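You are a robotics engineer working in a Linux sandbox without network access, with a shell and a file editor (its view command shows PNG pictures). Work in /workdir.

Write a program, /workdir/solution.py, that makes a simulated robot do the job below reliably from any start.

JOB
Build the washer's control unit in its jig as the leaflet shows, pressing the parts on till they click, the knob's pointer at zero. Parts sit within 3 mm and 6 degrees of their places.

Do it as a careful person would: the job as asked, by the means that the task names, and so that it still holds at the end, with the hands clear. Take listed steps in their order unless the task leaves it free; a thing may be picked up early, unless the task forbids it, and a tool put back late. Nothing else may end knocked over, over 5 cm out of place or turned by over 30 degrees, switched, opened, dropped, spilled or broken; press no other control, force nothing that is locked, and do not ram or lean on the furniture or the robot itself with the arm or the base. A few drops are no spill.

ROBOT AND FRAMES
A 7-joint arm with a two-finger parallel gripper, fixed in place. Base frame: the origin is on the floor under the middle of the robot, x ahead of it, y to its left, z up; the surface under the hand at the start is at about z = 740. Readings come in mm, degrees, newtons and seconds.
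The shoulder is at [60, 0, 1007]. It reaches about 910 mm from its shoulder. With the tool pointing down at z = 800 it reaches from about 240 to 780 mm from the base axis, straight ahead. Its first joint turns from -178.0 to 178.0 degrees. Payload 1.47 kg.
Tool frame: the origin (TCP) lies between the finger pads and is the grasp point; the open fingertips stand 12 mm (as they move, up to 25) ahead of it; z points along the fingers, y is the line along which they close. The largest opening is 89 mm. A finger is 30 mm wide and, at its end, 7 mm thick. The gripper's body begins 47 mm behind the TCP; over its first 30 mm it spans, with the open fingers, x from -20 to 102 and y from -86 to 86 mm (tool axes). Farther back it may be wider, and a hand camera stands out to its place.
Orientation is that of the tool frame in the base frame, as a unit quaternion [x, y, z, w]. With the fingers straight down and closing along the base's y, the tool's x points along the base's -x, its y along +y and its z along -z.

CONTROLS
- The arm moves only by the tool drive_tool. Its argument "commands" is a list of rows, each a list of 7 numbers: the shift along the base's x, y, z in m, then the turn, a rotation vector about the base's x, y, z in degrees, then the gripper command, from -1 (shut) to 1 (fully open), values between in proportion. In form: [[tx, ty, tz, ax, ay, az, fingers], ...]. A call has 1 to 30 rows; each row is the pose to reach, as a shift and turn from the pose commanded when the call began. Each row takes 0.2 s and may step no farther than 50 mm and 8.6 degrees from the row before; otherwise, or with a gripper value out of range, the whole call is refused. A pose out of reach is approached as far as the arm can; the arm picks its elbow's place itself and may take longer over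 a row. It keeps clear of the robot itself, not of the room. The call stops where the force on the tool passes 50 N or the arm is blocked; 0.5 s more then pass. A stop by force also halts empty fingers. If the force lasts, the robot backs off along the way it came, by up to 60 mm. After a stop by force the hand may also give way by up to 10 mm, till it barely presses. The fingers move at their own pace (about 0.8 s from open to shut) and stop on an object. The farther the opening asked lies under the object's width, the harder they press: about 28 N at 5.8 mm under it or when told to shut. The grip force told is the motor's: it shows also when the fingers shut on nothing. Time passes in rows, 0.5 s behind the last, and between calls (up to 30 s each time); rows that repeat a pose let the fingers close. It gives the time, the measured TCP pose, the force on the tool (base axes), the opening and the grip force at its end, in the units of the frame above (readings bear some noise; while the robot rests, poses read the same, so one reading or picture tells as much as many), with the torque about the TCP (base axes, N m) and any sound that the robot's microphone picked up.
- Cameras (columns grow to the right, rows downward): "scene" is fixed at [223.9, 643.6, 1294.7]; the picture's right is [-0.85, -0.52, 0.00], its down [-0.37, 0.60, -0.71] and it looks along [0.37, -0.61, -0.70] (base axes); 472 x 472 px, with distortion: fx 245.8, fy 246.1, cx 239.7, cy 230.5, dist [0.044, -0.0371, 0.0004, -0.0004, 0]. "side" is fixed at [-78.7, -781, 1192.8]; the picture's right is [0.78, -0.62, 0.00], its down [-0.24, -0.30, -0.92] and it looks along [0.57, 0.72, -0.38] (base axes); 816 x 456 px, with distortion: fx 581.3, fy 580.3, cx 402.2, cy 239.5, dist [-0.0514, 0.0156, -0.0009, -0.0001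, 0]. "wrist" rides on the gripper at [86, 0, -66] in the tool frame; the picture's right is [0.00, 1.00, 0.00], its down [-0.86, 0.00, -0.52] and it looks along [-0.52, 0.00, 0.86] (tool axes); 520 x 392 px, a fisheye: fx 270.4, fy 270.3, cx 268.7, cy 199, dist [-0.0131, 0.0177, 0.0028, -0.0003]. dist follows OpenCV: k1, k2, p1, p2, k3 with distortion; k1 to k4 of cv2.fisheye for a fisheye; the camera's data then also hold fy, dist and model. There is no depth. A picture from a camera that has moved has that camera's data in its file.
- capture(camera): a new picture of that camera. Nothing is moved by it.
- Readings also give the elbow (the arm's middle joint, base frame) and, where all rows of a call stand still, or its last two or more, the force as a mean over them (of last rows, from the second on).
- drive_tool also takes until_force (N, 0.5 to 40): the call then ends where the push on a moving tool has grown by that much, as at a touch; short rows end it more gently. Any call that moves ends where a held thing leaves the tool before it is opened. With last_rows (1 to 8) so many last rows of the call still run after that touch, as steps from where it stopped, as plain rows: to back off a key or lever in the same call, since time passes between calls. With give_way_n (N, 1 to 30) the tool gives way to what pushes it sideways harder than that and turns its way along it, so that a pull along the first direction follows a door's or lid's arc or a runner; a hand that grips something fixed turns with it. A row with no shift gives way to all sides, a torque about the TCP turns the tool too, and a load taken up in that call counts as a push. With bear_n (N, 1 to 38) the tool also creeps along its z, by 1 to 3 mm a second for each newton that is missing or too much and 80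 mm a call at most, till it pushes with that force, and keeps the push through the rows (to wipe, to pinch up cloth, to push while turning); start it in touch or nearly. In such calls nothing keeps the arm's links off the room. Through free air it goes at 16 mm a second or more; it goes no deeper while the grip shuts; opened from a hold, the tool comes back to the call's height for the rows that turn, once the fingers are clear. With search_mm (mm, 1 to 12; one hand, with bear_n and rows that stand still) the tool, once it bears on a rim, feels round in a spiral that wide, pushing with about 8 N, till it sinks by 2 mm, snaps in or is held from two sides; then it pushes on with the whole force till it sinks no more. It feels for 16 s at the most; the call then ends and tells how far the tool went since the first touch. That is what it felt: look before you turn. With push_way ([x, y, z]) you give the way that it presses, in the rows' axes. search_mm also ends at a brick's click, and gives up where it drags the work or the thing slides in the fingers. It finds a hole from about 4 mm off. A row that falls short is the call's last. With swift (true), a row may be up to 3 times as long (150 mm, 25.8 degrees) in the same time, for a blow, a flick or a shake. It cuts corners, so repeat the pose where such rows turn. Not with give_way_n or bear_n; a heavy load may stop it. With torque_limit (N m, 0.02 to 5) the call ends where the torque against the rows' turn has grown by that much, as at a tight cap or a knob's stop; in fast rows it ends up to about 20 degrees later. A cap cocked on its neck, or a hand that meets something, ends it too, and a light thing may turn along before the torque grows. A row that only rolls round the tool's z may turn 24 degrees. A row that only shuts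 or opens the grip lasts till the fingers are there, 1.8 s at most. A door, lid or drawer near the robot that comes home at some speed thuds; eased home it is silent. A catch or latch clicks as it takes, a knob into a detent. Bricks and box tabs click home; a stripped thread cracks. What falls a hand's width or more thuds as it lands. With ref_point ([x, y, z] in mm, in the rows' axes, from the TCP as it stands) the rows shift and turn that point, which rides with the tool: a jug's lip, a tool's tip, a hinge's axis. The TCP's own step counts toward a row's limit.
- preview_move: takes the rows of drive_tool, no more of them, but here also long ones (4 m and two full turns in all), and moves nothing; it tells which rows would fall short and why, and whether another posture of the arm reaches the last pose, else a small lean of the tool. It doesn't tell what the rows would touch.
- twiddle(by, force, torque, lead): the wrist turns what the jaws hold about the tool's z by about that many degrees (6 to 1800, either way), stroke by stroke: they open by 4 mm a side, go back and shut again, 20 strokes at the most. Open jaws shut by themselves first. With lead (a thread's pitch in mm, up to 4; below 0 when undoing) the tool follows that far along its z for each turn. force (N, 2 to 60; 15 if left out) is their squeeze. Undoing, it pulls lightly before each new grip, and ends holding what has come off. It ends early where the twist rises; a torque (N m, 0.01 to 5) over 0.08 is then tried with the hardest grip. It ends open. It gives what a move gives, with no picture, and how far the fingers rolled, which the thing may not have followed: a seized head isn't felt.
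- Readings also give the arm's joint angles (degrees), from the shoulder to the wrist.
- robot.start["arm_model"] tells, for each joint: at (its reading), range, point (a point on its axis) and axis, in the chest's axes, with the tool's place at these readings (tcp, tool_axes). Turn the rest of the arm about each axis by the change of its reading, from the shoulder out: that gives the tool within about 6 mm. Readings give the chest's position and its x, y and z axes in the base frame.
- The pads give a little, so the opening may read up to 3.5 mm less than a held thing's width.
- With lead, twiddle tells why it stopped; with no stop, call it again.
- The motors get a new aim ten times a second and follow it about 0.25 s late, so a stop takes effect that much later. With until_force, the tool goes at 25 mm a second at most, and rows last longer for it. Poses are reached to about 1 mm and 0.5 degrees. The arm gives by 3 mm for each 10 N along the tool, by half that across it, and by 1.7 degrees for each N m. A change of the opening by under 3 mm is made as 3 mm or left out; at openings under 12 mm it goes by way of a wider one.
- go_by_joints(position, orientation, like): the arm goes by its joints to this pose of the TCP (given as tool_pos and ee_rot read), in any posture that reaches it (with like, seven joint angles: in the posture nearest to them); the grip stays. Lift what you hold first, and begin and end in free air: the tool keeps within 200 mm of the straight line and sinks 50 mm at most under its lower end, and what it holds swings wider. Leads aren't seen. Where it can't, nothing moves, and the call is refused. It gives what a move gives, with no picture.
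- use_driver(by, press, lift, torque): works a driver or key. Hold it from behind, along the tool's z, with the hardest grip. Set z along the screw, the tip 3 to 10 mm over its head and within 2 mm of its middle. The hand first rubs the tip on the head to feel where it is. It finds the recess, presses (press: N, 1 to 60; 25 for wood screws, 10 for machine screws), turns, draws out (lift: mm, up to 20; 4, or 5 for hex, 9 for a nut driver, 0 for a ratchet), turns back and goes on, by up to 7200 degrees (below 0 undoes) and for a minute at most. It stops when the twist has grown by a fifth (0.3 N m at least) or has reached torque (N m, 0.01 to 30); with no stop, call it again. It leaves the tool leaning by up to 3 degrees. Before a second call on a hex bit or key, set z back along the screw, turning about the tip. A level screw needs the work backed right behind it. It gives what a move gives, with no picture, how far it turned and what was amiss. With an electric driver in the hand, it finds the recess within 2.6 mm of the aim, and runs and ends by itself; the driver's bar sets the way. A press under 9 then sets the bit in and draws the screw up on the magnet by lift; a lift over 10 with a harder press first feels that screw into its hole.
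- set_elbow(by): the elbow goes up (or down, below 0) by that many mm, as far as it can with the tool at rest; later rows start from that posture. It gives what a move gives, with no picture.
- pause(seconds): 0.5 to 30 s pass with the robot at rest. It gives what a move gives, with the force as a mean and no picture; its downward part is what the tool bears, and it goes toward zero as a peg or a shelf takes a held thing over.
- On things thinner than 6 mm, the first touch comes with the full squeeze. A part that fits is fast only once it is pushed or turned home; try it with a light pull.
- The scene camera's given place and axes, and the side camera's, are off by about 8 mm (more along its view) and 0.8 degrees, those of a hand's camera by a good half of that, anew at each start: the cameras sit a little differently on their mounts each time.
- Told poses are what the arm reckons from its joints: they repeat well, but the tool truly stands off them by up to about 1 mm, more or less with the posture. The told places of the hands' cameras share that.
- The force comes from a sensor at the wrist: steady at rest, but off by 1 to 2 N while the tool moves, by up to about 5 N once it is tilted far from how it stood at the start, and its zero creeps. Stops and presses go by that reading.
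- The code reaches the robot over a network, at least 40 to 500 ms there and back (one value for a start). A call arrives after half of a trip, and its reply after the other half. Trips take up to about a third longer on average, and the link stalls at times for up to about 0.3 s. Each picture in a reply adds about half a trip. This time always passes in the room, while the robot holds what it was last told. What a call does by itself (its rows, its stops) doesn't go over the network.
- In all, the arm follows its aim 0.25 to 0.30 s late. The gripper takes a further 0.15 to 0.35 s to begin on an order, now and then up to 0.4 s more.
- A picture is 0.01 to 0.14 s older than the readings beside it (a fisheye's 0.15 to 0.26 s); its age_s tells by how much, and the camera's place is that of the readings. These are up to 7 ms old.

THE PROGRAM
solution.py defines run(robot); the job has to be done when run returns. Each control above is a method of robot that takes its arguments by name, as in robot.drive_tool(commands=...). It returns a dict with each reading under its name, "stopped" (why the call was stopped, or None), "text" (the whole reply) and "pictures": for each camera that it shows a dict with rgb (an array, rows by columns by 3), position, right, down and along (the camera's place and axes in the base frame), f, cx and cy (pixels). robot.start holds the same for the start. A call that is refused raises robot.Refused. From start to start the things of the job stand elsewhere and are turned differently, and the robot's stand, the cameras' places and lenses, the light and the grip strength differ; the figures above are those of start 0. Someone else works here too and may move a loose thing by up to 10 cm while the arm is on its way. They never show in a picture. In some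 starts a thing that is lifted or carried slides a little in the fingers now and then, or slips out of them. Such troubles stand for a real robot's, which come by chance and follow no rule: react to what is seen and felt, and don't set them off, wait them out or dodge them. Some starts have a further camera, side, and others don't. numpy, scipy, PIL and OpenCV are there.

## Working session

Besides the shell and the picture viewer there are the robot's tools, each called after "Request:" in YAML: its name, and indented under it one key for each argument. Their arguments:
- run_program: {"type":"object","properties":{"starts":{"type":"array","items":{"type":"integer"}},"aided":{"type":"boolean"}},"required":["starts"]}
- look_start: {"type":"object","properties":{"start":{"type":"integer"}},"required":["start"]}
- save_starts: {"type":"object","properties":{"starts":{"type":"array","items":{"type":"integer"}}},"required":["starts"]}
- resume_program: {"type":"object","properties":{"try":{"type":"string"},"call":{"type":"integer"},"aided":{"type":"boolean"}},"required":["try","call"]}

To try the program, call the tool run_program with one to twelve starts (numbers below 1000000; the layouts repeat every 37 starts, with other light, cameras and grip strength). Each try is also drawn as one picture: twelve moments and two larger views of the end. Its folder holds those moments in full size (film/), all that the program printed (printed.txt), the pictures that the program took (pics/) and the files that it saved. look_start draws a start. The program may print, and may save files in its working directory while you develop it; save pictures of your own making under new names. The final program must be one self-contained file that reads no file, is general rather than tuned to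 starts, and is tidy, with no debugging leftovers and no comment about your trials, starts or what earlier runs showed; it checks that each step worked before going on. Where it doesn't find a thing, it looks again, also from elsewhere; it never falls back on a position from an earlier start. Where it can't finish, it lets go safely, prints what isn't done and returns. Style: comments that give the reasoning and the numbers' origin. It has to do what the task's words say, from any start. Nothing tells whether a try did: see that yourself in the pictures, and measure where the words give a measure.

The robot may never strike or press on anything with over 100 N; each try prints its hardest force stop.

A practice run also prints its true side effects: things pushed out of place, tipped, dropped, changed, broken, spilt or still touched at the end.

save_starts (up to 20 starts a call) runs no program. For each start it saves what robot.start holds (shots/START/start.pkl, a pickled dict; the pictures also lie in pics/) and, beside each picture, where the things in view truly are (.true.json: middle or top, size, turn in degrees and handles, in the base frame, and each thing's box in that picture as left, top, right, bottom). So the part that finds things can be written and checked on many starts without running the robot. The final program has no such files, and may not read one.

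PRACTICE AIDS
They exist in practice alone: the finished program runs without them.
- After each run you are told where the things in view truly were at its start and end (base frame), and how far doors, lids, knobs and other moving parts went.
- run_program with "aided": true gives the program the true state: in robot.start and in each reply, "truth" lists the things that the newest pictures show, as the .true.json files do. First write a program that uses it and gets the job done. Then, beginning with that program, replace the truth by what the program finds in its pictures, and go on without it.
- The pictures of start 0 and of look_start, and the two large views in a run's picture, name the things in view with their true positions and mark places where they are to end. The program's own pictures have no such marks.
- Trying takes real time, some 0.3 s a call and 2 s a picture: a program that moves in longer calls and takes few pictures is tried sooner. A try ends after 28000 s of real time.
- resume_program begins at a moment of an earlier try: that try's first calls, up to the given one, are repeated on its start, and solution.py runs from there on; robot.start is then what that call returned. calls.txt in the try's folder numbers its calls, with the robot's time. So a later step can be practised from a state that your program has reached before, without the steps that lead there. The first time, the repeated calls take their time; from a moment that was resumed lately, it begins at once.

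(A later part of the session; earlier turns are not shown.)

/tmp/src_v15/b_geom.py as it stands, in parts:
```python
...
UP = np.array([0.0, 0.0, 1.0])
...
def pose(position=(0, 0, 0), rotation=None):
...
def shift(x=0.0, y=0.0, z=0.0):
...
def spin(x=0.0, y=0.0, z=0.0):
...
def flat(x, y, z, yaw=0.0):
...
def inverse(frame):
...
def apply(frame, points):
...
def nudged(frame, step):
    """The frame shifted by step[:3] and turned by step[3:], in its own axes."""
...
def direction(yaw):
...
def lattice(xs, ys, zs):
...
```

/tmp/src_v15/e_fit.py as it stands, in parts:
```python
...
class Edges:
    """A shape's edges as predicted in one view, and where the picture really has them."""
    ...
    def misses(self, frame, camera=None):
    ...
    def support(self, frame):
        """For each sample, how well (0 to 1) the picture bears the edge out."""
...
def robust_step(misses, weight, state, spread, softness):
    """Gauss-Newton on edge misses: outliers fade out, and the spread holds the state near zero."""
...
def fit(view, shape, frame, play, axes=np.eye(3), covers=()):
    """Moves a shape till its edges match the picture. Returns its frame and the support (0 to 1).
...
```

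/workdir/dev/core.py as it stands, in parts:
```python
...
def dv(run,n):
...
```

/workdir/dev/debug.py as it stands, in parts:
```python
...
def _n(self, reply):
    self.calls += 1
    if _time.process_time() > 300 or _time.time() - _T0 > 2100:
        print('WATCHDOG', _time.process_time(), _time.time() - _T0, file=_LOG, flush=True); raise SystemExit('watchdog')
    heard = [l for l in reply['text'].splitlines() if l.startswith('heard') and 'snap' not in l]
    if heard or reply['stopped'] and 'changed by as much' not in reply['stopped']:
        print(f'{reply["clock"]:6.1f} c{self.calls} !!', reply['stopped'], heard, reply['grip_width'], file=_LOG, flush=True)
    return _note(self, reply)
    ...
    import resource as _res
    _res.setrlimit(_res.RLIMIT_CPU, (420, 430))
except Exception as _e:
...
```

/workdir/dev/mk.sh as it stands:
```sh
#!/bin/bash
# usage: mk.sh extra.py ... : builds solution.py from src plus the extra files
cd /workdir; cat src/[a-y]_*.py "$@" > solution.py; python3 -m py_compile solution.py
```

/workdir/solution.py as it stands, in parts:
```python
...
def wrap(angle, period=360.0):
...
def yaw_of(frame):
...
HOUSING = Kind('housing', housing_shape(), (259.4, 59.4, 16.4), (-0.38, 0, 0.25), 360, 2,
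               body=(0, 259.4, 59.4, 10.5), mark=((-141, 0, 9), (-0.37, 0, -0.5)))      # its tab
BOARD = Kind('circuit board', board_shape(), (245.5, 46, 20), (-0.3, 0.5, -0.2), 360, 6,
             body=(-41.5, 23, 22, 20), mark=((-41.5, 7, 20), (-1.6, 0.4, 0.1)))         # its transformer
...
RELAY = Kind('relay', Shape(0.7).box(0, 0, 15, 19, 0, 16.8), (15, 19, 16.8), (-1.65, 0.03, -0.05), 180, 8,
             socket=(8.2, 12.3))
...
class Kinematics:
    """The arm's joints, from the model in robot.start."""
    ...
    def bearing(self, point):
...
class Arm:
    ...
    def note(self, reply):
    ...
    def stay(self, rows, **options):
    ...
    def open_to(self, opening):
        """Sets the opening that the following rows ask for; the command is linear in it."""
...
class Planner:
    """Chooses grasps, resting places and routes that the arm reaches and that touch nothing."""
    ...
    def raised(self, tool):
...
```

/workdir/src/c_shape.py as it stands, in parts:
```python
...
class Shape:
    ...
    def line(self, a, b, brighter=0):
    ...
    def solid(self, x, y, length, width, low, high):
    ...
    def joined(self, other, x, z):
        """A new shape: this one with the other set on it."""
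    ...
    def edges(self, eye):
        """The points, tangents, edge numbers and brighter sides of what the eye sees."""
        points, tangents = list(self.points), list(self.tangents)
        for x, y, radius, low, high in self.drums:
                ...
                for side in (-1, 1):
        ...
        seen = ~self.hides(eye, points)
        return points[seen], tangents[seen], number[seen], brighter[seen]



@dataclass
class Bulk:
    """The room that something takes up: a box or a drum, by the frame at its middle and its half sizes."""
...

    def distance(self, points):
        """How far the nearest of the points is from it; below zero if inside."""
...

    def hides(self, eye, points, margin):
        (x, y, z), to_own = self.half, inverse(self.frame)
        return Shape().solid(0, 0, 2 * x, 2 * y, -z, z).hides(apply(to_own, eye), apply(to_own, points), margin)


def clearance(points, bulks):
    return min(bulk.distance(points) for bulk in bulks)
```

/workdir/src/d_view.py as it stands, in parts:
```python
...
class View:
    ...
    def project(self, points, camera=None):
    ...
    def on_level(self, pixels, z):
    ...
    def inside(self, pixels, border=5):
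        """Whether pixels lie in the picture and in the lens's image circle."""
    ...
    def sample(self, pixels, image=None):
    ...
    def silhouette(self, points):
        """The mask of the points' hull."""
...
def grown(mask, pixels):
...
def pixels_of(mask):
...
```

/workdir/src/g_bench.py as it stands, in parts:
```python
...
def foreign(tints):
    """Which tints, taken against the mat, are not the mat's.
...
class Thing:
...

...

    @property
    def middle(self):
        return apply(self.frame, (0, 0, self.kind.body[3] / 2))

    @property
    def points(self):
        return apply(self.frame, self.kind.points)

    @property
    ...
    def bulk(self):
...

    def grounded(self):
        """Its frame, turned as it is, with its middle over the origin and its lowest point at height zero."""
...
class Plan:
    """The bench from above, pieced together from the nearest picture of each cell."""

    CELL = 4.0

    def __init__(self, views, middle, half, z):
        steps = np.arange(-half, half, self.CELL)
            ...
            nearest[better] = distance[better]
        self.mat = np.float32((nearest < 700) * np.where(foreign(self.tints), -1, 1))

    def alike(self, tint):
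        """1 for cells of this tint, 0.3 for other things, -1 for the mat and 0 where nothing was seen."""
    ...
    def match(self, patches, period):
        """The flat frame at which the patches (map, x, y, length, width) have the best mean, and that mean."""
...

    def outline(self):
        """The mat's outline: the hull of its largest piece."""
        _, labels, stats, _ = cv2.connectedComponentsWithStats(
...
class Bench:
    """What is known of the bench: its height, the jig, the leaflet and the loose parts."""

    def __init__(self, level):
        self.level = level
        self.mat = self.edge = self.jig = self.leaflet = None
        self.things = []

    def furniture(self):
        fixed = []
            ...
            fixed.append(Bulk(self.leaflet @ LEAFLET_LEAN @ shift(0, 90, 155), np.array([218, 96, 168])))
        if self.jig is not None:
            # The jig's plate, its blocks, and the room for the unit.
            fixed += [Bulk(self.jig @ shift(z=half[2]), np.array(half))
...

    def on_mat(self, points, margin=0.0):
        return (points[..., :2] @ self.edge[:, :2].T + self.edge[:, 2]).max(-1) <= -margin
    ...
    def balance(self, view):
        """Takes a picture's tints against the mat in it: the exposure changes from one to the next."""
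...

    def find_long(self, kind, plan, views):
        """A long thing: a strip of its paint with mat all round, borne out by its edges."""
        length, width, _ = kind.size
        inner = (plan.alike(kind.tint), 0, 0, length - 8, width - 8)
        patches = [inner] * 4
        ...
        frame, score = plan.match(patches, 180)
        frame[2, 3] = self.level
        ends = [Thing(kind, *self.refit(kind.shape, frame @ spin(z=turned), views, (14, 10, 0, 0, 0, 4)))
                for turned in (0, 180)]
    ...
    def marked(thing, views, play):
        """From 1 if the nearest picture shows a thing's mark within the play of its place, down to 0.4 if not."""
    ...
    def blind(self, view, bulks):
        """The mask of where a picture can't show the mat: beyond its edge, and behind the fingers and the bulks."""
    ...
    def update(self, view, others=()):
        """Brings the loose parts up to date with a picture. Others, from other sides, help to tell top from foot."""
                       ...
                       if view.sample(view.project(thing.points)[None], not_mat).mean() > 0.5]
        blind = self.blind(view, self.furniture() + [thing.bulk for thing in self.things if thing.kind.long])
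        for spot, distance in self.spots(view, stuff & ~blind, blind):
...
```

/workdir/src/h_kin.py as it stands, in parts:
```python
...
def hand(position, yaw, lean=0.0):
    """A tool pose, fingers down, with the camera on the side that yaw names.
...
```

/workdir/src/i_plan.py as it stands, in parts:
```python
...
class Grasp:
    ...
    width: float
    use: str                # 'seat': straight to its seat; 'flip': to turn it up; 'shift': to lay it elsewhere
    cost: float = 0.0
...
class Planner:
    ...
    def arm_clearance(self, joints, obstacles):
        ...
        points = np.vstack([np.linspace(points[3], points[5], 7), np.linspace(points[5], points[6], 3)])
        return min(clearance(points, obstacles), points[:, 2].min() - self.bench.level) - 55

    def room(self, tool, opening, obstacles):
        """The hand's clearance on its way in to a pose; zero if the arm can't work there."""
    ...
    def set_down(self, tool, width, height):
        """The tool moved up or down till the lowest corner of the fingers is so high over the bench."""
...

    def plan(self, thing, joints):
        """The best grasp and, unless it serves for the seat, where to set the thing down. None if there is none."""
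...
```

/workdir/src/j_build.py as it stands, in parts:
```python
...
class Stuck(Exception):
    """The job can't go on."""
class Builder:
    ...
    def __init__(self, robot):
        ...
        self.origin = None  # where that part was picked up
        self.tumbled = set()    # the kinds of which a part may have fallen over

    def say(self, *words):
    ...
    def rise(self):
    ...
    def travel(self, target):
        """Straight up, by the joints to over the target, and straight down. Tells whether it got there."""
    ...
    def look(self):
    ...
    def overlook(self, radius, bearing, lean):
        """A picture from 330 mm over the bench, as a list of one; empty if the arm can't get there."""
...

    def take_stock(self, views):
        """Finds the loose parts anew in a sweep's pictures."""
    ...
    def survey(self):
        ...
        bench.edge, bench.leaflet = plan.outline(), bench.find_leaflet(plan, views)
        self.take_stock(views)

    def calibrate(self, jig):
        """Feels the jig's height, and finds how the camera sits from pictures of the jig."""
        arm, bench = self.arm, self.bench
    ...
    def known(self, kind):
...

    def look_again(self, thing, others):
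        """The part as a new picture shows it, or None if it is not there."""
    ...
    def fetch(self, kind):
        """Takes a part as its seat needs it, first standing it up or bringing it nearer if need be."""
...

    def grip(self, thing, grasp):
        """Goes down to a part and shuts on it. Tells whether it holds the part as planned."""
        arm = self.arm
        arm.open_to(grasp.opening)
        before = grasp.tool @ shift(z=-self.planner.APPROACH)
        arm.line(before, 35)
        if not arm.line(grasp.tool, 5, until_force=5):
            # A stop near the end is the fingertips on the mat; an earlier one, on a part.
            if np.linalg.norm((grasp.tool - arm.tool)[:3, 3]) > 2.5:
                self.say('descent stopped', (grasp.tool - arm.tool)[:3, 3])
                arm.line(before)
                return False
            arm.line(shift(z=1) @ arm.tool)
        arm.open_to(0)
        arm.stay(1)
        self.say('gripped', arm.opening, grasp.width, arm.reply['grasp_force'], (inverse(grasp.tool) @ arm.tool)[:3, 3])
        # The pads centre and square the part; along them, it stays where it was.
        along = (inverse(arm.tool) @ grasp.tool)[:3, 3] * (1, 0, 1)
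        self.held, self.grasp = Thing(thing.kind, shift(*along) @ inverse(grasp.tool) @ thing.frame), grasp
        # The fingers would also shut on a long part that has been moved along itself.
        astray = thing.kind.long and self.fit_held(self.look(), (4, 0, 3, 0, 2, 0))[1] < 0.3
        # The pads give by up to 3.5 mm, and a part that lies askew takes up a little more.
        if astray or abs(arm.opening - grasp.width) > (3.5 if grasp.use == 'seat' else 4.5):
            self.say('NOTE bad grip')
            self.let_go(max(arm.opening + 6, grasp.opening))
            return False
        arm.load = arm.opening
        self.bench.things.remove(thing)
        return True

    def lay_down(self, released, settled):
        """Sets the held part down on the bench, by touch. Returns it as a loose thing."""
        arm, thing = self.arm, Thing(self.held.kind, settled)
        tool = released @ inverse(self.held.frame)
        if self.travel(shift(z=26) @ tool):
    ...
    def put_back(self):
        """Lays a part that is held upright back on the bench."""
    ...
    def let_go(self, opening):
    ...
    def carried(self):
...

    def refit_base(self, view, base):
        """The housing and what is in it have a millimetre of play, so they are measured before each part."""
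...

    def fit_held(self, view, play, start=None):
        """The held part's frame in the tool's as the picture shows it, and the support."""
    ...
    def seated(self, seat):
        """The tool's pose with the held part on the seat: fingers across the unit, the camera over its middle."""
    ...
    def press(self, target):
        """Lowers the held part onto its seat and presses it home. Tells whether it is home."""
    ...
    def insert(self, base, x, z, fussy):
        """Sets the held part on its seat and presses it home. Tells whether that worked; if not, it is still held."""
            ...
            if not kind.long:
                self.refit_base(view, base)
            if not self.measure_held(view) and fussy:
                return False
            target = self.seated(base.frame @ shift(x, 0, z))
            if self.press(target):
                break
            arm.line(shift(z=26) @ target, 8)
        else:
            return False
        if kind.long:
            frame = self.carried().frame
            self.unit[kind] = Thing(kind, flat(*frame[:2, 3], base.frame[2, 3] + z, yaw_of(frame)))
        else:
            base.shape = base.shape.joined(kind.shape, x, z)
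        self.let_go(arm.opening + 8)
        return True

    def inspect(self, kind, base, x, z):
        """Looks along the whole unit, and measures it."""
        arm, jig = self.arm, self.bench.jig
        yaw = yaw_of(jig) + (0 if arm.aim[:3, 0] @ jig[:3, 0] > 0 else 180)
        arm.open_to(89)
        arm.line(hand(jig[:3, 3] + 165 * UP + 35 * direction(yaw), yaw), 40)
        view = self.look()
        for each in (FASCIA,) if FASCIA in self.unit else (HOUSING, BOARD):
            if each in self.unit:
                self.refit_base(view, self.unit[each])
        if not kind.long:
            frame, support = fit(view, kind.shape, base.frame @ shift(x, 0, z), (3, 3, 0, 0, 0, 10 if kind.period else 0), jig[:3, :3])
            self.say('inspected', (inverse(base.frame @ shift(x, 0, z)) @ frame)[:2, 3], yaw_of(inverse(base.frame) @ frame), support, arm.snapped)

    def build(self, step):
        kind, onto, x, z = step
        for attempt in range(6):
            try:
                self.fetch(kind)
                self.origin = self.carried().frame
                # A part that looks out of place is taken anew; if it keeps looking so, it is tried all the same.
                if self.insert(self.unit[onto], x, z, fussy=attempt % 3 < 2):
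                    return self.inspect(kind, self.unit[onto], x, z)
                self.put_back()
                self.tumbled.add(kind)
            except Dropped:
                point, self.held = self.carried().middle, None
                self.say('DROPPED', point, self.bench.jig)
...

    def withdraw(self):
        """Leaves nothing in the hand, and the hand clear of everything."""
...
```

```bash
cd /workdir && cp -r src /tmp/src_v18 && python3 - <<'EOF'
p='src/e_fit.py'; s=open(p).read()
s+='''

def fit_askew(views, shape, frame):
    """Fits all six degrees of freedom to pictures from several sides. Returns the frame and the support."""
    frames = [fit(view, shape, frame, (20, 20, 0, 0, 0, 6), frame[:3, :3])[0] for view in views]
    state, spread = np.zeros(6), np.array([20, 20, 10, 8, 5, 6])
    for reach, softness in ((3, 30), (5, 3), (4, 2), (3, 1.2), (2, 0.8)):
        edges = [e for e in (Edges(view, shape, where, reach) for view, where in zip(views, frames)) if len(e.points)]
        if not edges:
            return frame, 0.0
        state = robust_step(lambda s: np.concatenate([e.misses(nudged(frame, s)) for e in edges]),
                            np.concatenate([e.weight for e in edges]), state, spread, softness)
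        frames = [nudged(frame, state)] * len(views)
    return frames[0], float(np.concatenate([e.support(frames[0]) for e in edges]).mean())
'''
open(p,'w').write(s)

p='src/c_shape.py'; s=open(p).read()
s=s.replace('''    def hides(self, eye, points, margin):
        (x, y, z), to_own''','''    def top_over(self, points):
        """The height of its top if it stands over or under any of the points; else zero."""
        middle = self.frame[2, 3]
        return (middle + np.abs(self.frame[2, :3]) @ self.half) * (self.distance(points * (1, 1, 0) + middle * UP) < 0)

    def hides(self, eye, points, margin):
        (x, y, z), to_own''')
s=s.replace("return points[seen], tangents[seen], number[seen], brighter[seen]\n\n\n\n","return points[seen], tangents[seen], number[seen], brighter[seen]\n\n\n")
open(p,'w').write(s)

p='src/g_bench.py'; s=open(p).read()
s=s.replace('''    def grounded(self):''','''    @property
    def solids(self):
        """Its bulk in detail."""
        boxes = [Bulk(self.frame @ pose(np.mean(box, 0)), np.ptp(box, axis=0) / 2) for box in self.shape.boxes]
        return boxes + [Bulk(self.frame @ shift(x, y, (low + high) / 2), np.array([radius, radius, (high - low) / 2]), True)
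                        for x, y, radius, low, high in self.shape.drums]

    def grounded(self):''')
s+='''
    # ------------------------------------------------------------ a part that has fallen onto something

    def changes(self, view, before):
        """The mask of what a picture shows on and by the jig that an earlier one from the same pose did not."""
        rows, columns = view.rgb.shape[:2]
        points = view.on_level(np.dstack(np.meshgrid(range(columns), range(rows))), self.level + 20)
        then = before.sample(before.project(points), before.tints)
        # The unit's play and the arm's friction shift things by up to 2 pixels.
        around = np.ones((5, 5))
        beyond = np.maximum(view.tints - cv2.dilate(then, around), cv2.erode(then, around) - view.tints)
        mask = (beyond > (0.08, 0.06, 0.12)).any(-1) & foreign(view.tints)
        mask &= (np.abs(apply(inverse(self.jig), points)[..., :2]) < (290, 190)).all(-1)
        for thing in self.things:
            mask &= ~grown(view.silhouette(thing.points), 4)
        return mask

    def footprint(self, kind, views, befores):
        """Where two pictures of the jig agree that something has come to lie: points at its mid-height, or None."""
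        masks = []
        for view, before in zip(views, befores):
            mask = self.changes(view, before)
            _, labels, stats, _ = cv2.connectedComponentsWithStats(np.uint8(grown(mask, 2)))
            sizes = np.bincount(labels[mask], minlength=2)
            if sizes.max() < 25:
                return None
            # Grey on grey shows in patches only: of a long part all are taken, of a small one the largest.
            mask &= sizes[labels] >= (25 if kind.long else sizes.max())
            masks.append(np.float32(view.silhouette(view.on_level(pixels_of(mask), self.level))))
        slices = []
        for z in range(6, 70, 2):
            cells = apply(self.jig, lattice(range(-290, 291, 2), range(-190, 191, 2), (z,)))
            for view, mask in zip(views, masks):
                pixels = view.project(cells)
                cells = cells[view.inside(pixels, 0)]
                pixels = np.int32(pixels[view.inside(pixels, 0)] + 0.5)
                cells = cells[mask[pixels[:, 1], pixels[:, 0]] > 0]
            slices.append(cells)
        cells = max(slices, key=len)
        return cells if len(cells) > 8 else None

    def find_askew(self, kind, frame, views):
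        """A long part that lies roughly at a frame, perhaps with one end or side propped up; or None."""
        found = []
        for turned, (z, roll, pitch) in product((0, 180), self.PROPS):
            start = pose((*frame[:2, 3], self.level + z), frame[:3, :3]) @ spin(z=turned) @ spin(roll, pitch)
            thing = Thing(kind, *fit_askew(views, kind.shape, start))
            found.append((thing.belief * self.marked(thing, views, 3), thing))
        thing = max(found, key=itemgetter(0))[1]
        return thing if thing.belief > 0.3 and thing.upright else None
'''
s=s.replace('''    """What is known of the bench: its height, the jig, the leaflet and the loose parts."""

''','''    """What is known of the bench: its height, the jig, the leaflet and the loose parts."""

    # Height, roll and pitch of a long part that lies on something 10 to 45 mm high.
    PROPS = ((11, 0, 0), (22, 0, 0), (40, 0, 0), (12, 0, 5), (12, 0, -5), (30, 0, 8), (30, 0, -8), (15, 15, 0), (15, -15, 0))

''')
open(p,'w').write(s)

p='src/i_plan.py'; s=open(p).read()
s=s.replace("""'flip': to turn it up; 'shift': to lay it elsewhere""","""'flip': to turn it up; 'shift': to lay it elsewhere; 'fish'""")
s=s.replace('''    def plan(self, thing, joints):''','''    def fishing(self, footprint, yaws, lowest, solids):
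        """Grasps of something that lies on the solids and is known by its footprint: the narrow and deep ones first."""
        middle, grasps = footprint.mean(0), []
        for yaw, aside in product(yaws, (0, -8, 8)):
            across = (footprint - middle) @ direction(yaw + 90)
            span = np.ptp(across)
            place = flat(*middle, yaw) @ shift(aside, across.min() + span / 2)
            swept = apply(place, lattice(range(-16, 17, 2), np.arange(-span / 2 - 13, span / 2 + 14, 2), (0,)))
            tips = max([lowest] + [solid.top_over(swept) + 1.5 for solid in solids]) - self.bench.level
            tool = self.set_down(hand(place[:3, 3], yaw), span, tips)
            if span < 75 and self.room(tool, span + 10, self.bench.furniture(jig=False)):
                grasps.append(Grasp(tool, span, 'fish', tips + 0.3 * span + 0.2 * abs(aside), 10))
        return sorted(grasps, key=lambda grasp: grasp.cost)

    def plan(self, thing, joints):''')
s=s.replace("min(clearance(points, obstacles), points[:, 2].min()","min(clearance(points, obstacles), points[:, 2].min()")
open(p,'w').write(s)
p='src/c_shape.py'; s=open(p).read()
s=s.replace("return min(bulk.distance(points) for bulk in bulks)","return min((bulk.distance(points) for bulk in bulks), default=np.inf)")
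open(p,'w').write(s)
p='src/g_bench.py'; s=open(p).read()
s=s.replace("def furniture(self):","def furniture(self, jig=True):").replace("        if self.jig is not None:\n            # The jig's plate","        if jig and self.jig is not None:\n            # The jig's plate")
open(p,'w').write(s)
EOF
sed -n '/def look_round/,/def look_again/p' src/j_build.py | head -3
```

```text
    def look_round(self, kind, point):
        """Looks over the surroundings of a place where a part was lost from sight."""
        bench, views = self.bench, []
```

```bash
cd /workdir && python3 - <<'EOF'
p='src/c_shape.py'; s=open(p).read()
old=s[s.index("    def distance(self, points):"):s.index("    def hides(self, eye, points, margin):\n        (x, y, z)")]
new='''    def distances(self, points):
        """How far each of the points is from it; below zero if inside."""
        local = np.abs(apply(inverse(self.frame), points))
        if self.round:
            local[..., 0], local[..., 1] = np.hypot(local[..., 0], local[..., 1]), 0
        over = local - self.half
        return np.linalg.norm(np.maximum(over, 0), axis=-1) + np.minimum(over.max(-1), 0)

    def top_over(self, points):
        """The height of its top if it stands over or under any of the points; else zero."""
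        middle = self.frame[2, 3]
        over = self.distances(points * (1, 1, 0) + middle * UP).min() < 0
        return over * (middle + np.abs(self.frame[2, :3]) @ self.half)

'''
s=s.replace(old,new).replace("bulk.distance(points) for","bulk.distances(points).min() for")
open(p,'w').write(s)

p='src/g_bench.py'; s=open(p).read()
s=s.replace('''    """The bench from above, pieced together from the nearest picture of each cell."""
''','''    """The bench from above, pieced together from the nearest picture of each cell. Known bulks are left blank."""
''')
s=s.replace("def __init__(self, views, middle, half, z):","def __init__(self, views, middle, half, z, known=()):")
s=s.replace('''        self.mat = np.float32((nearest < 700)''','''        for bulk in known:
            nearest[bulk.distances(self.cells) < 6] = 700
        self.mat = np.float32((nearest < 700)''')
old=s[s.index("    def find_long(self, kind, plan, views):"):s.index("        frame[2, 3] = self.level\n        ends =")]
new='''    def find_long(self, kind, plan, views):
        """A long thing: a strip of its paint, borne out by its edges."""
        frame, score = plan.strip(kind)
'''
s=s.replace(old,new)
s=s.replace('''    def outline(self):
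        """The mat's''','''    def strip(self, kind):
        """The best match for a long thing: its paint, with mat all round."""
        length, width, _ = kind.size
        patches = [(self.alike(kind.tint), 0, 0, length - 8, width - 8)] * 4
        for side in (-1, 1):
            patches += [(self.mat, 0, side * (width / 2 + 14), length, 12),
                        (self.mat, side * (length / 2 + 20), 0, 24, width)]
        return self.match(patches, 180)

    def outline(self):
        """The mat's''')
s=s.replace('''    def on_mat(self, points''','''    def large(self):
        return self.furniture() + [thing.bulk for thing in self.things if thing.kind.long]

    def on_mat(self, points''')
s=s.replace("self.blind(view, self.furniture() + [thing.bulk for thing in self.things if thing.kind.long])","self.blind(view, self.large())")
open(p,'w').write(s)

p='src/j_build.py'; s=open(p).read()
s=s.replace('''        self.tumbled = set()''','''        self.last_views = []    # of the unit, after the last step
        self.tumbled = set()''')
s=s.replace('''        self.take_stock(views)

    def calibrate''','''        self.take_stock(views)
        self.last_views = self.view_along(bench.jig)

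    def calibrate''')
s=s.replace('''    def take_stock(self, views):''','''    def view_along(self, frame):
        """Pictures from over both ends of something as long as the jig, or those that the arm can take."""
        arm, views = self.arm, {}
        arm.open_to(89)
        for yaw in sorted((yaw_of(frame), yaw_of(frame) + 180), key=lambda yaw: -direction(yaw) @ arm.aim[:3, 0]):
            if self.travel(hand((*frame[:2, 3], self.bench.level + 165), yaw) @ shift(35)):
                views[yaw] = self.look()
        return [views[yaw] for yaw in sorted(views)]

    def take_stock(self, views):''')
old=s[s.index("    def look_round(self, kind, point):"):s.index("    def look_again(self")]
new='''    def view_round(self, point):
        """Two pictures of the surroundings of a place, a near and a far one."""
        views = []
        for beyond in (-70, 70):
            radius = self.kinematics.radius(point) + beyond
            eye = np.clip(radius - 60, 400, 530)
            # The fingers take up the lower part of the picture, so the place is put 14 degrees
            # above the camera's axis, which itself lies 31 degrees under the fingers' line.
            lean = np.clip(np.degrees(np.arctan2(radius - eye, 330)) + 17, 10, 55)
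            views += [self.bench.balance(view) for view in self.overlook(eye, self.kinematics.bearing(point), lean)]
        return views

    def look_round(self, kind, point):
        """Looks for a part round the place where it was lost from sight."""
        bench, views = self.bench, self.view_round(point)
        if views and kind.long:
            thing = bench.find_long(kind, Plan(views, point, 320, bench.level + 8, bench.large()), views)
            bench.things += [thing] if thing else []
        for view in views:
            bench.update(view)
        self.say('looked round', self.known(kind))

'''
s=s.replace(old,new)
old=s[s.index("    def grip(self, thing, grasp):"):s.index("    def lay_down(self")]
new='''    def grip(self, thing, grasp):
        """Goes down to a part and shuts on it. Tells whether it holds the part as planned."""
        arm, fishing = self.arm, grasp.use == 'fish'
        arm.open_to(grasp.opening)
        before = grasp.tool @ shift(z=-self.planner.APPROACH)
        arm.line(before, 35)
        if not arm.line(grasp.tool, 5, until_force=5):
            # A stop near the end is the fingertips on what the part lies on; an earlier one, on a part.
            if np.linalg.norm((grasp.tool - arm.tool)[:3, 3]) > (6 if fishing else 2.5):
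                self.say('descent stopped', (grasp.tool - arm.tool)[:3, 3])
                arm.line(before)
                return False
            arm.line(shift(z=1) @ arm.tool)
        arm.open_to(0)
        arm.stay(1)
        self.say('gripped', arm.opening, grasp.width, arm.reply['grasp_force'], (inverse(grasp.tool) @ arm.tool)[:3, 3])
        # The pads centre and square the part; along them, it stays where it was.
        along = (inverse(arm.tool) @ grasp.tool)[:3, 3] * (1, 0, 1)
        self.held, self.grasp = Thing(thing.kind, shift(*along) @ inverse(grasp.tool) @ thing.frame), grasp
        if fishing:
            good = arm.opening > 5
        else:
            # The pads give by up to 3.5 mm. They would also shut on a long part that has been moved along itself.
            good = abs(arm.opening - grasp.width) < (3.5 if grasp.use == 'seat' else 4.5) and (
                not thing.kind.long or self.fit_held(self.look(), (4, 0, 3, 0, 2, 0))[1] > 0.3)
        if not good:
            self.say('NOTE bad grip')
            self.let_go(max(arm.opening + 6, grasp.opening))
            return False
        arm.load = arm.opening
        self.bench.things = [other for other in self.bench.things if other is not thing]
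        return True

'''
s=s.replace(old,new)
old=s[s.index("    def refit_base(self, view, base):"):s.index("    def fit_held(self")]
new='''    def refit_base(self, views, base):
        """Measures a long part in the unit anew: it has a millimetre of play. Tells whether it was seen."""
        covers = [(thing.shape, thing.frame) for thing in (*self.unit.values(), self.carried()) if thing and thing is not base]
        fits = [fit(view, base.shape, base.frame, (2.5, 2.5, 0, 0, 0, 0.8), base.frame[:3, :3], covers) for view in views]
        self.say('base', base.kind.name, *[((inverse(self.bench.jig) @ frame)[:2, 3], yaw_of(inverse(self.bench.jig) @ frame), support) for frame, support in fits])
        frames = [frame for frame, support in fits if support > self.SURE]
        if frames:
            mean = np.mean(frames, 0)
            base.frame = flat(*mean[:3, 3], yaw_of(mean))
        return bool(frames)

'''
s=s.replace(old,new)
s=s.replace("self.refit_base(view, base)\n            if not self.measure","self.refit_base([view], base)\n            if not self.measure")
old=s[s.index("            if self.press(target):\n                break"):s.index("    def withdraw(self):")]
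new='''            if self.press(target):
                self.let_go(arm.opening + 8)
                return True
            arm.line(shift(z=26) @ target, 8)
        return False

    def inspect(self, kind, base, x, z):
        """Tells whether a part has stayed home since the fingers left it; if so, it counts as part of the unit."""
        views, seat = self.view_along(self.bench.jig), base.frame @ shift(x, 0, z)
        if kind.long:
            self.unit[kind] = Thing(kind, seat)
        seen = {each: self.refit_base(views, self.unit[each])
                for each in ((FASCIA,) if FASCIA in self.unit else (HOUSING, BOARD)) if each in self.unit}
        if not kind.long:
            self.say('inspected', *[((inverse(base.frame @ shift(x, 0, z)) @ frame)[:2, 3], yaw_of(inverse(base.frame) @ frame), support) for frame, support in (fit(view, kind.shape, base.frame @ shift(x, 0, z), (3, 3, 0, 0, 0, 10 if kind.period else 0), seat[:3, :3]) for view in views)])
        # Housing and board only lie in their places; the others' catches are heard to snap in, or to pop out again.
        if not (seen[kind] if kind in (HOUSING, BOARD) else self.arm.snapped):
            self.say('NOTE not home')
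            self.unit.pop(kind, None)
            return False
        if not kind.long:
            base.shape = base.shape.joined(kind.shape, x, z)
        self.last_views = views
        return True

    # ------------------------------------------------------------ after a slip

    def recover(self, kind, point):
        """Finds a part that left the fingers over the point, and lays it on the mat if it lies on anything else."""
        self.held = self.arm.load = None
        self.tumbled.add(kind)
        self.rise()
        self.arm.stay(3)
        for attempt in range(6):
            if not kind.long:
                self.look_round(kind, point)
            footprint = self.bench.footprint(kind, self.view_along(self.bench.jig), self.last_views)
            self.say('footprint', None if footprint is None else (apply(inverse(self.bench.jig), footprint.mean(0)), len(footprint)))
            thing, grasps = self.stray_long(kind, footprint, point) if kind.long else self.stray_small(kind, footprint)
            self.say('stray', thing, grasps[:1], thing and thing.frame[2])
            if not grasps:
                return
            # Each failure is answered with another grasp.
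            grasp, point = grasps[3 * attempt % len(grasps)], thing.middle
            self.arm.open_to(grasp.opening)
            if self.travel(self.planner.raised(grasp.tool)) and self.grip(thing, grasp):
                self.arm.line(shift(z=30) @ grasp.tool, 5, until_force=8)
                return self.put_back()

    def solids(self):
        return [solid for thing in (*self.unit.values(), *self.bench.things) for solid in thing.solids]

    def stray_small(self, kind, footprint):
        """A stand-in for a small part on the jig, whose pose is unknown, and grasps of it."""
        if footprint is None:
            return None, []
        middle = footprint.mean(0)
        grasps = self.planner.fishing(footprint, range(0, 360, 15), max(self.bench.level + 2, middle[2] - 12), self.solids())
        return Thing(kind, pose(middle - 12 * UP)), grasps

    def stray_long(self, kind, footprint, point):
        """A long part and grasps of it, unless it lies flat on the mat."""
        bench, views = self.bench, self.view_round(point)
        if footprint is not None and len(footprint) > 500:
            (x, y), (length, width), yaw = cv2.minAreaRect(np.float32(footprint[:, :2]))
            frame = flat(x, y, 0, yaw + 90 * (width > length))
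        else:
            frame = Plan(views, point, 320, bench.level + 8, bench.large()).strip(kind)[0]
        thing = bench.find_askew(kind, frame, self.view_along(frame) + views)
        if thing is None:
            return None, []
        if thing.points[:, 2].max() < bench.level + kind.points[:, 2].max() + 4:
            thing.frame = flat(*thing.frame[:2, 3], bench.level, yaw_of(thing.frame))
            bench.things.append(thing)
            return thing, []
        x, length, width, height = kind.body
        foot = apply(thing.frame, lattice((x - 15, x + 15), (-width / 2, width / 2), (0,)))
        yaw = yaw_of(thing.frame)
        grasps = self.planner.fishing(foot + height / 2 * thing.frame[:3, 2], (yaw, yaw + 180),
                                      foot[:, 2].mean() + kind.tips, self.solids())
        # The pads will take out its roll, but not its pitch.
        thing.frame = flat(*thing.frame[:3, 3], yaw) @ spin(y=-np.degrees(np.arcsin(thing.frame[2, 0])))
        return thing, grasps

    # ------------------------------------------------------------ the steps

    def build(self, step):
        kind, onto, x, z = step
        base, lost_at = self.unit[onto], None
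        for attempt in range(8):
            try:
                if lost_at is not None:
                    self.recover(kind, lost_at)
                self.fetch(kind)
                self.origin, lost_at = self.carried().frame, None
                # A part that looks out of place is taken anew; if it keeps looking so, it is tried all the same.
                if not self.insert(base, x, z, fussy=attempt % 3 < 2):
                    self.put_back()
                    self.tumbled.add(kind)
                elif self.inspect(kind, base, x, z):
                    return
                else:
                    lost_at = apply(base.frame, (x, 0, z))
            except Dropped:
                lost_at, self.held = self.carried().middle, None
                self.say('DROPPED', lost_at, apply(inverse(self.bench.jig), lost_at))
        raise Stuck(f'the {kind.name} did not go home')

'''
s=s.replace(old,new)
open(p,'w').write(s)
EOF
cat > dev/exp2.py <<'EOF'


# ---- experiment: let parts fall over the jig
_insert = Builder.insert
_RNG = []
def _tr(b, kind, tag):
    r = b.arm.robot.capture(camera='scene'); b.arm.calls += 1; T = r.get('truth') or []; T = T['things'] if isinstance(T, dict) else T
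    for t in T:
        if kind.name.split()[-1] in t['name'] and ('cap' not in kind.name.split() or kind.name.split()[0] in t['name']):
            p = apply(inverse(b.bench.jig), t['centre'])
            b.say(tag, t['name'], p, 'yaw', wrap(t.get('yaw', 0) - yaw_of(b.bench.jig)), 'tilt', t['tilt'])
def _ins(self, base, x, z, fussy):
    if not _RNG:
        seed = int(abs(self.bench.jig[0, 3] * 1000)); _RNG.extend([np.random.default_rng(seed), set()])
    rng, seen = _RNG; kind, arm = self.held.kind, self.arm
    if (kind, x) not in seen and rng.random() < (P_LONG if kind.long else P_SMALL):
        seen.add((kind, x))
        target = self.seated(base.frame @ shift(x, 0, z)); mode = rng.choice(3, p=(.2, .35, .45))
        if mode == 0:
            self.travel(shift(z=26) @ target); v = np.zeros(3); w = 0
        elif mode == 1:
            self.travel(shift(*rng.uniform(-6, 6, 2), rng.uniform(40, 110)) @ target); v = np.zeros(3); w = 0
        else:
            away = (arm.tool[:3, 3] - target[:3, 3]) * (1, 1, 0); away /= np.linalg.norm(away)
            v = -away * rng.uniform(5, 25); w = rng.uniform(-3, 3) * kind.long
            self.travel(shift(*(away * rng.uniform(10, 150 if kind.long else 70) - 5 * v)) @ self.planner.raised(target) @ spin(z=rng.uniform(-25, 25)))
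        rows = [[*(k * v / 1000), 0, 0, k * w, -1 if k < 2 else 1] for k in range(1, 8)]
        self.say('LET FALL', mode); arm.load = None
        arm.note(arm.robot.drive_tool(commands=[[float(x) for x in r] for r in rows])); arm.aim = arm.tool; arm.open_to(89)
        arm.line(arm.aim @ shift(z=-30)); arm.stay(5); _tr(self, kind, 'TRUTH')
        raise Dropped
    seen.add((kind, x))
    return _insert(self, base, x, z, fussy)
Builder.insert = _ins
P_LONG, P_SMALL = .6, .35
EOF
dev/mk.sh dev/debug.py dev/exp2.py && python3 -m pyflakes solution.py 2>/dev/null | head; cd dev && cat > t4.py <<'EOF'
from core import *
import re as _re
run='018_start10'
a=dv(run,13); print([ (n,dv(run,n).tool[:3,3].round()) for n in (11,12,13,14,15,22,23)])
vs=[dv(run,n) for n in (22,23)]; b=vs[0].bench
t=time.time(); th=b.find_askew(HOUSING,b.jig@shift(8,5)@spin(z=3),vs); print(th and (inverse(b.jig)@th.frame,th.belief),time.time()-t)
K=Kinematics(pickle.load(open('/workdir/shots/10/start.pkl','rb'))); P=Planner(K,b)
fp=apply(b.jig,lattice(range(-7,8,2),range(-7,8,2),(25,)))+(20,5,0)
t=time.time(); G=P.fishing(fp,range(0,360,15),b.level+13,[s for t in vs[0].unit+vs[0].things for s in t.solids]); print(len(G),G[0],time.time()-t)
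vs=[dv('018_start3',n) for n in (26,31)]; b=vs[0].bench
t=time.time(); fp=b.footprint(RELAY,[vs[1]],[vs[0]]); print(None if fp is None else len(fp),time.time()-t)
EOF
timeout 200 python3 t4.py
```

```text
[(11, array([455.,  19., 898.])), (12, array([454.,  79., 818.])), (13, array([391., -11., 884.])), (14, array([ 454., -101.,  818.])), (15, array([455., -41., 898.])), (22, array([386., -10., 990.])), (23, array([419., -10., 972.]))]
(array([[ 1.  ,  0.  , -0.  ,  0.12],
       [-0.  ,  1.  , -0.  , -0.53],
       [ 0.  ,  0.  ,  1.  , 11.42],
       [ 0.  ,  0.  ,  0.  ,  1.  ]]), 0.6975581622040186) 3.194512367248535
69 Grasp(tool=array([[  1.  ,   0.  ,   0.  , 475.31],
       [  0.  ,  -1.  ,  -0.  ,  -6.36],
       [  0.  ,   0.  ,  -1.  , 778.1 ],
       [  0.  ,   0.  ,   0.  ,   1.  ]]), width=np.float64(14.034825623153306), use='fish', cost=np.float64(17.21044768694599), slack=10, swing=0.0) 0.29139232635498047
18707 0.5701706409454346
```

```bash
cd /workdir && sed -i 's/_time.process_time() > 300 or _time.time() - _T0 > 2100/_time.process_time() > 400 or _time.time() - _T0 > 2400/; s/(420, 430)/(520, 530)/' dev/debug.py && dev/mk.sh dev/debug.py dev/exp2.py
```

```text
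(no output)
```

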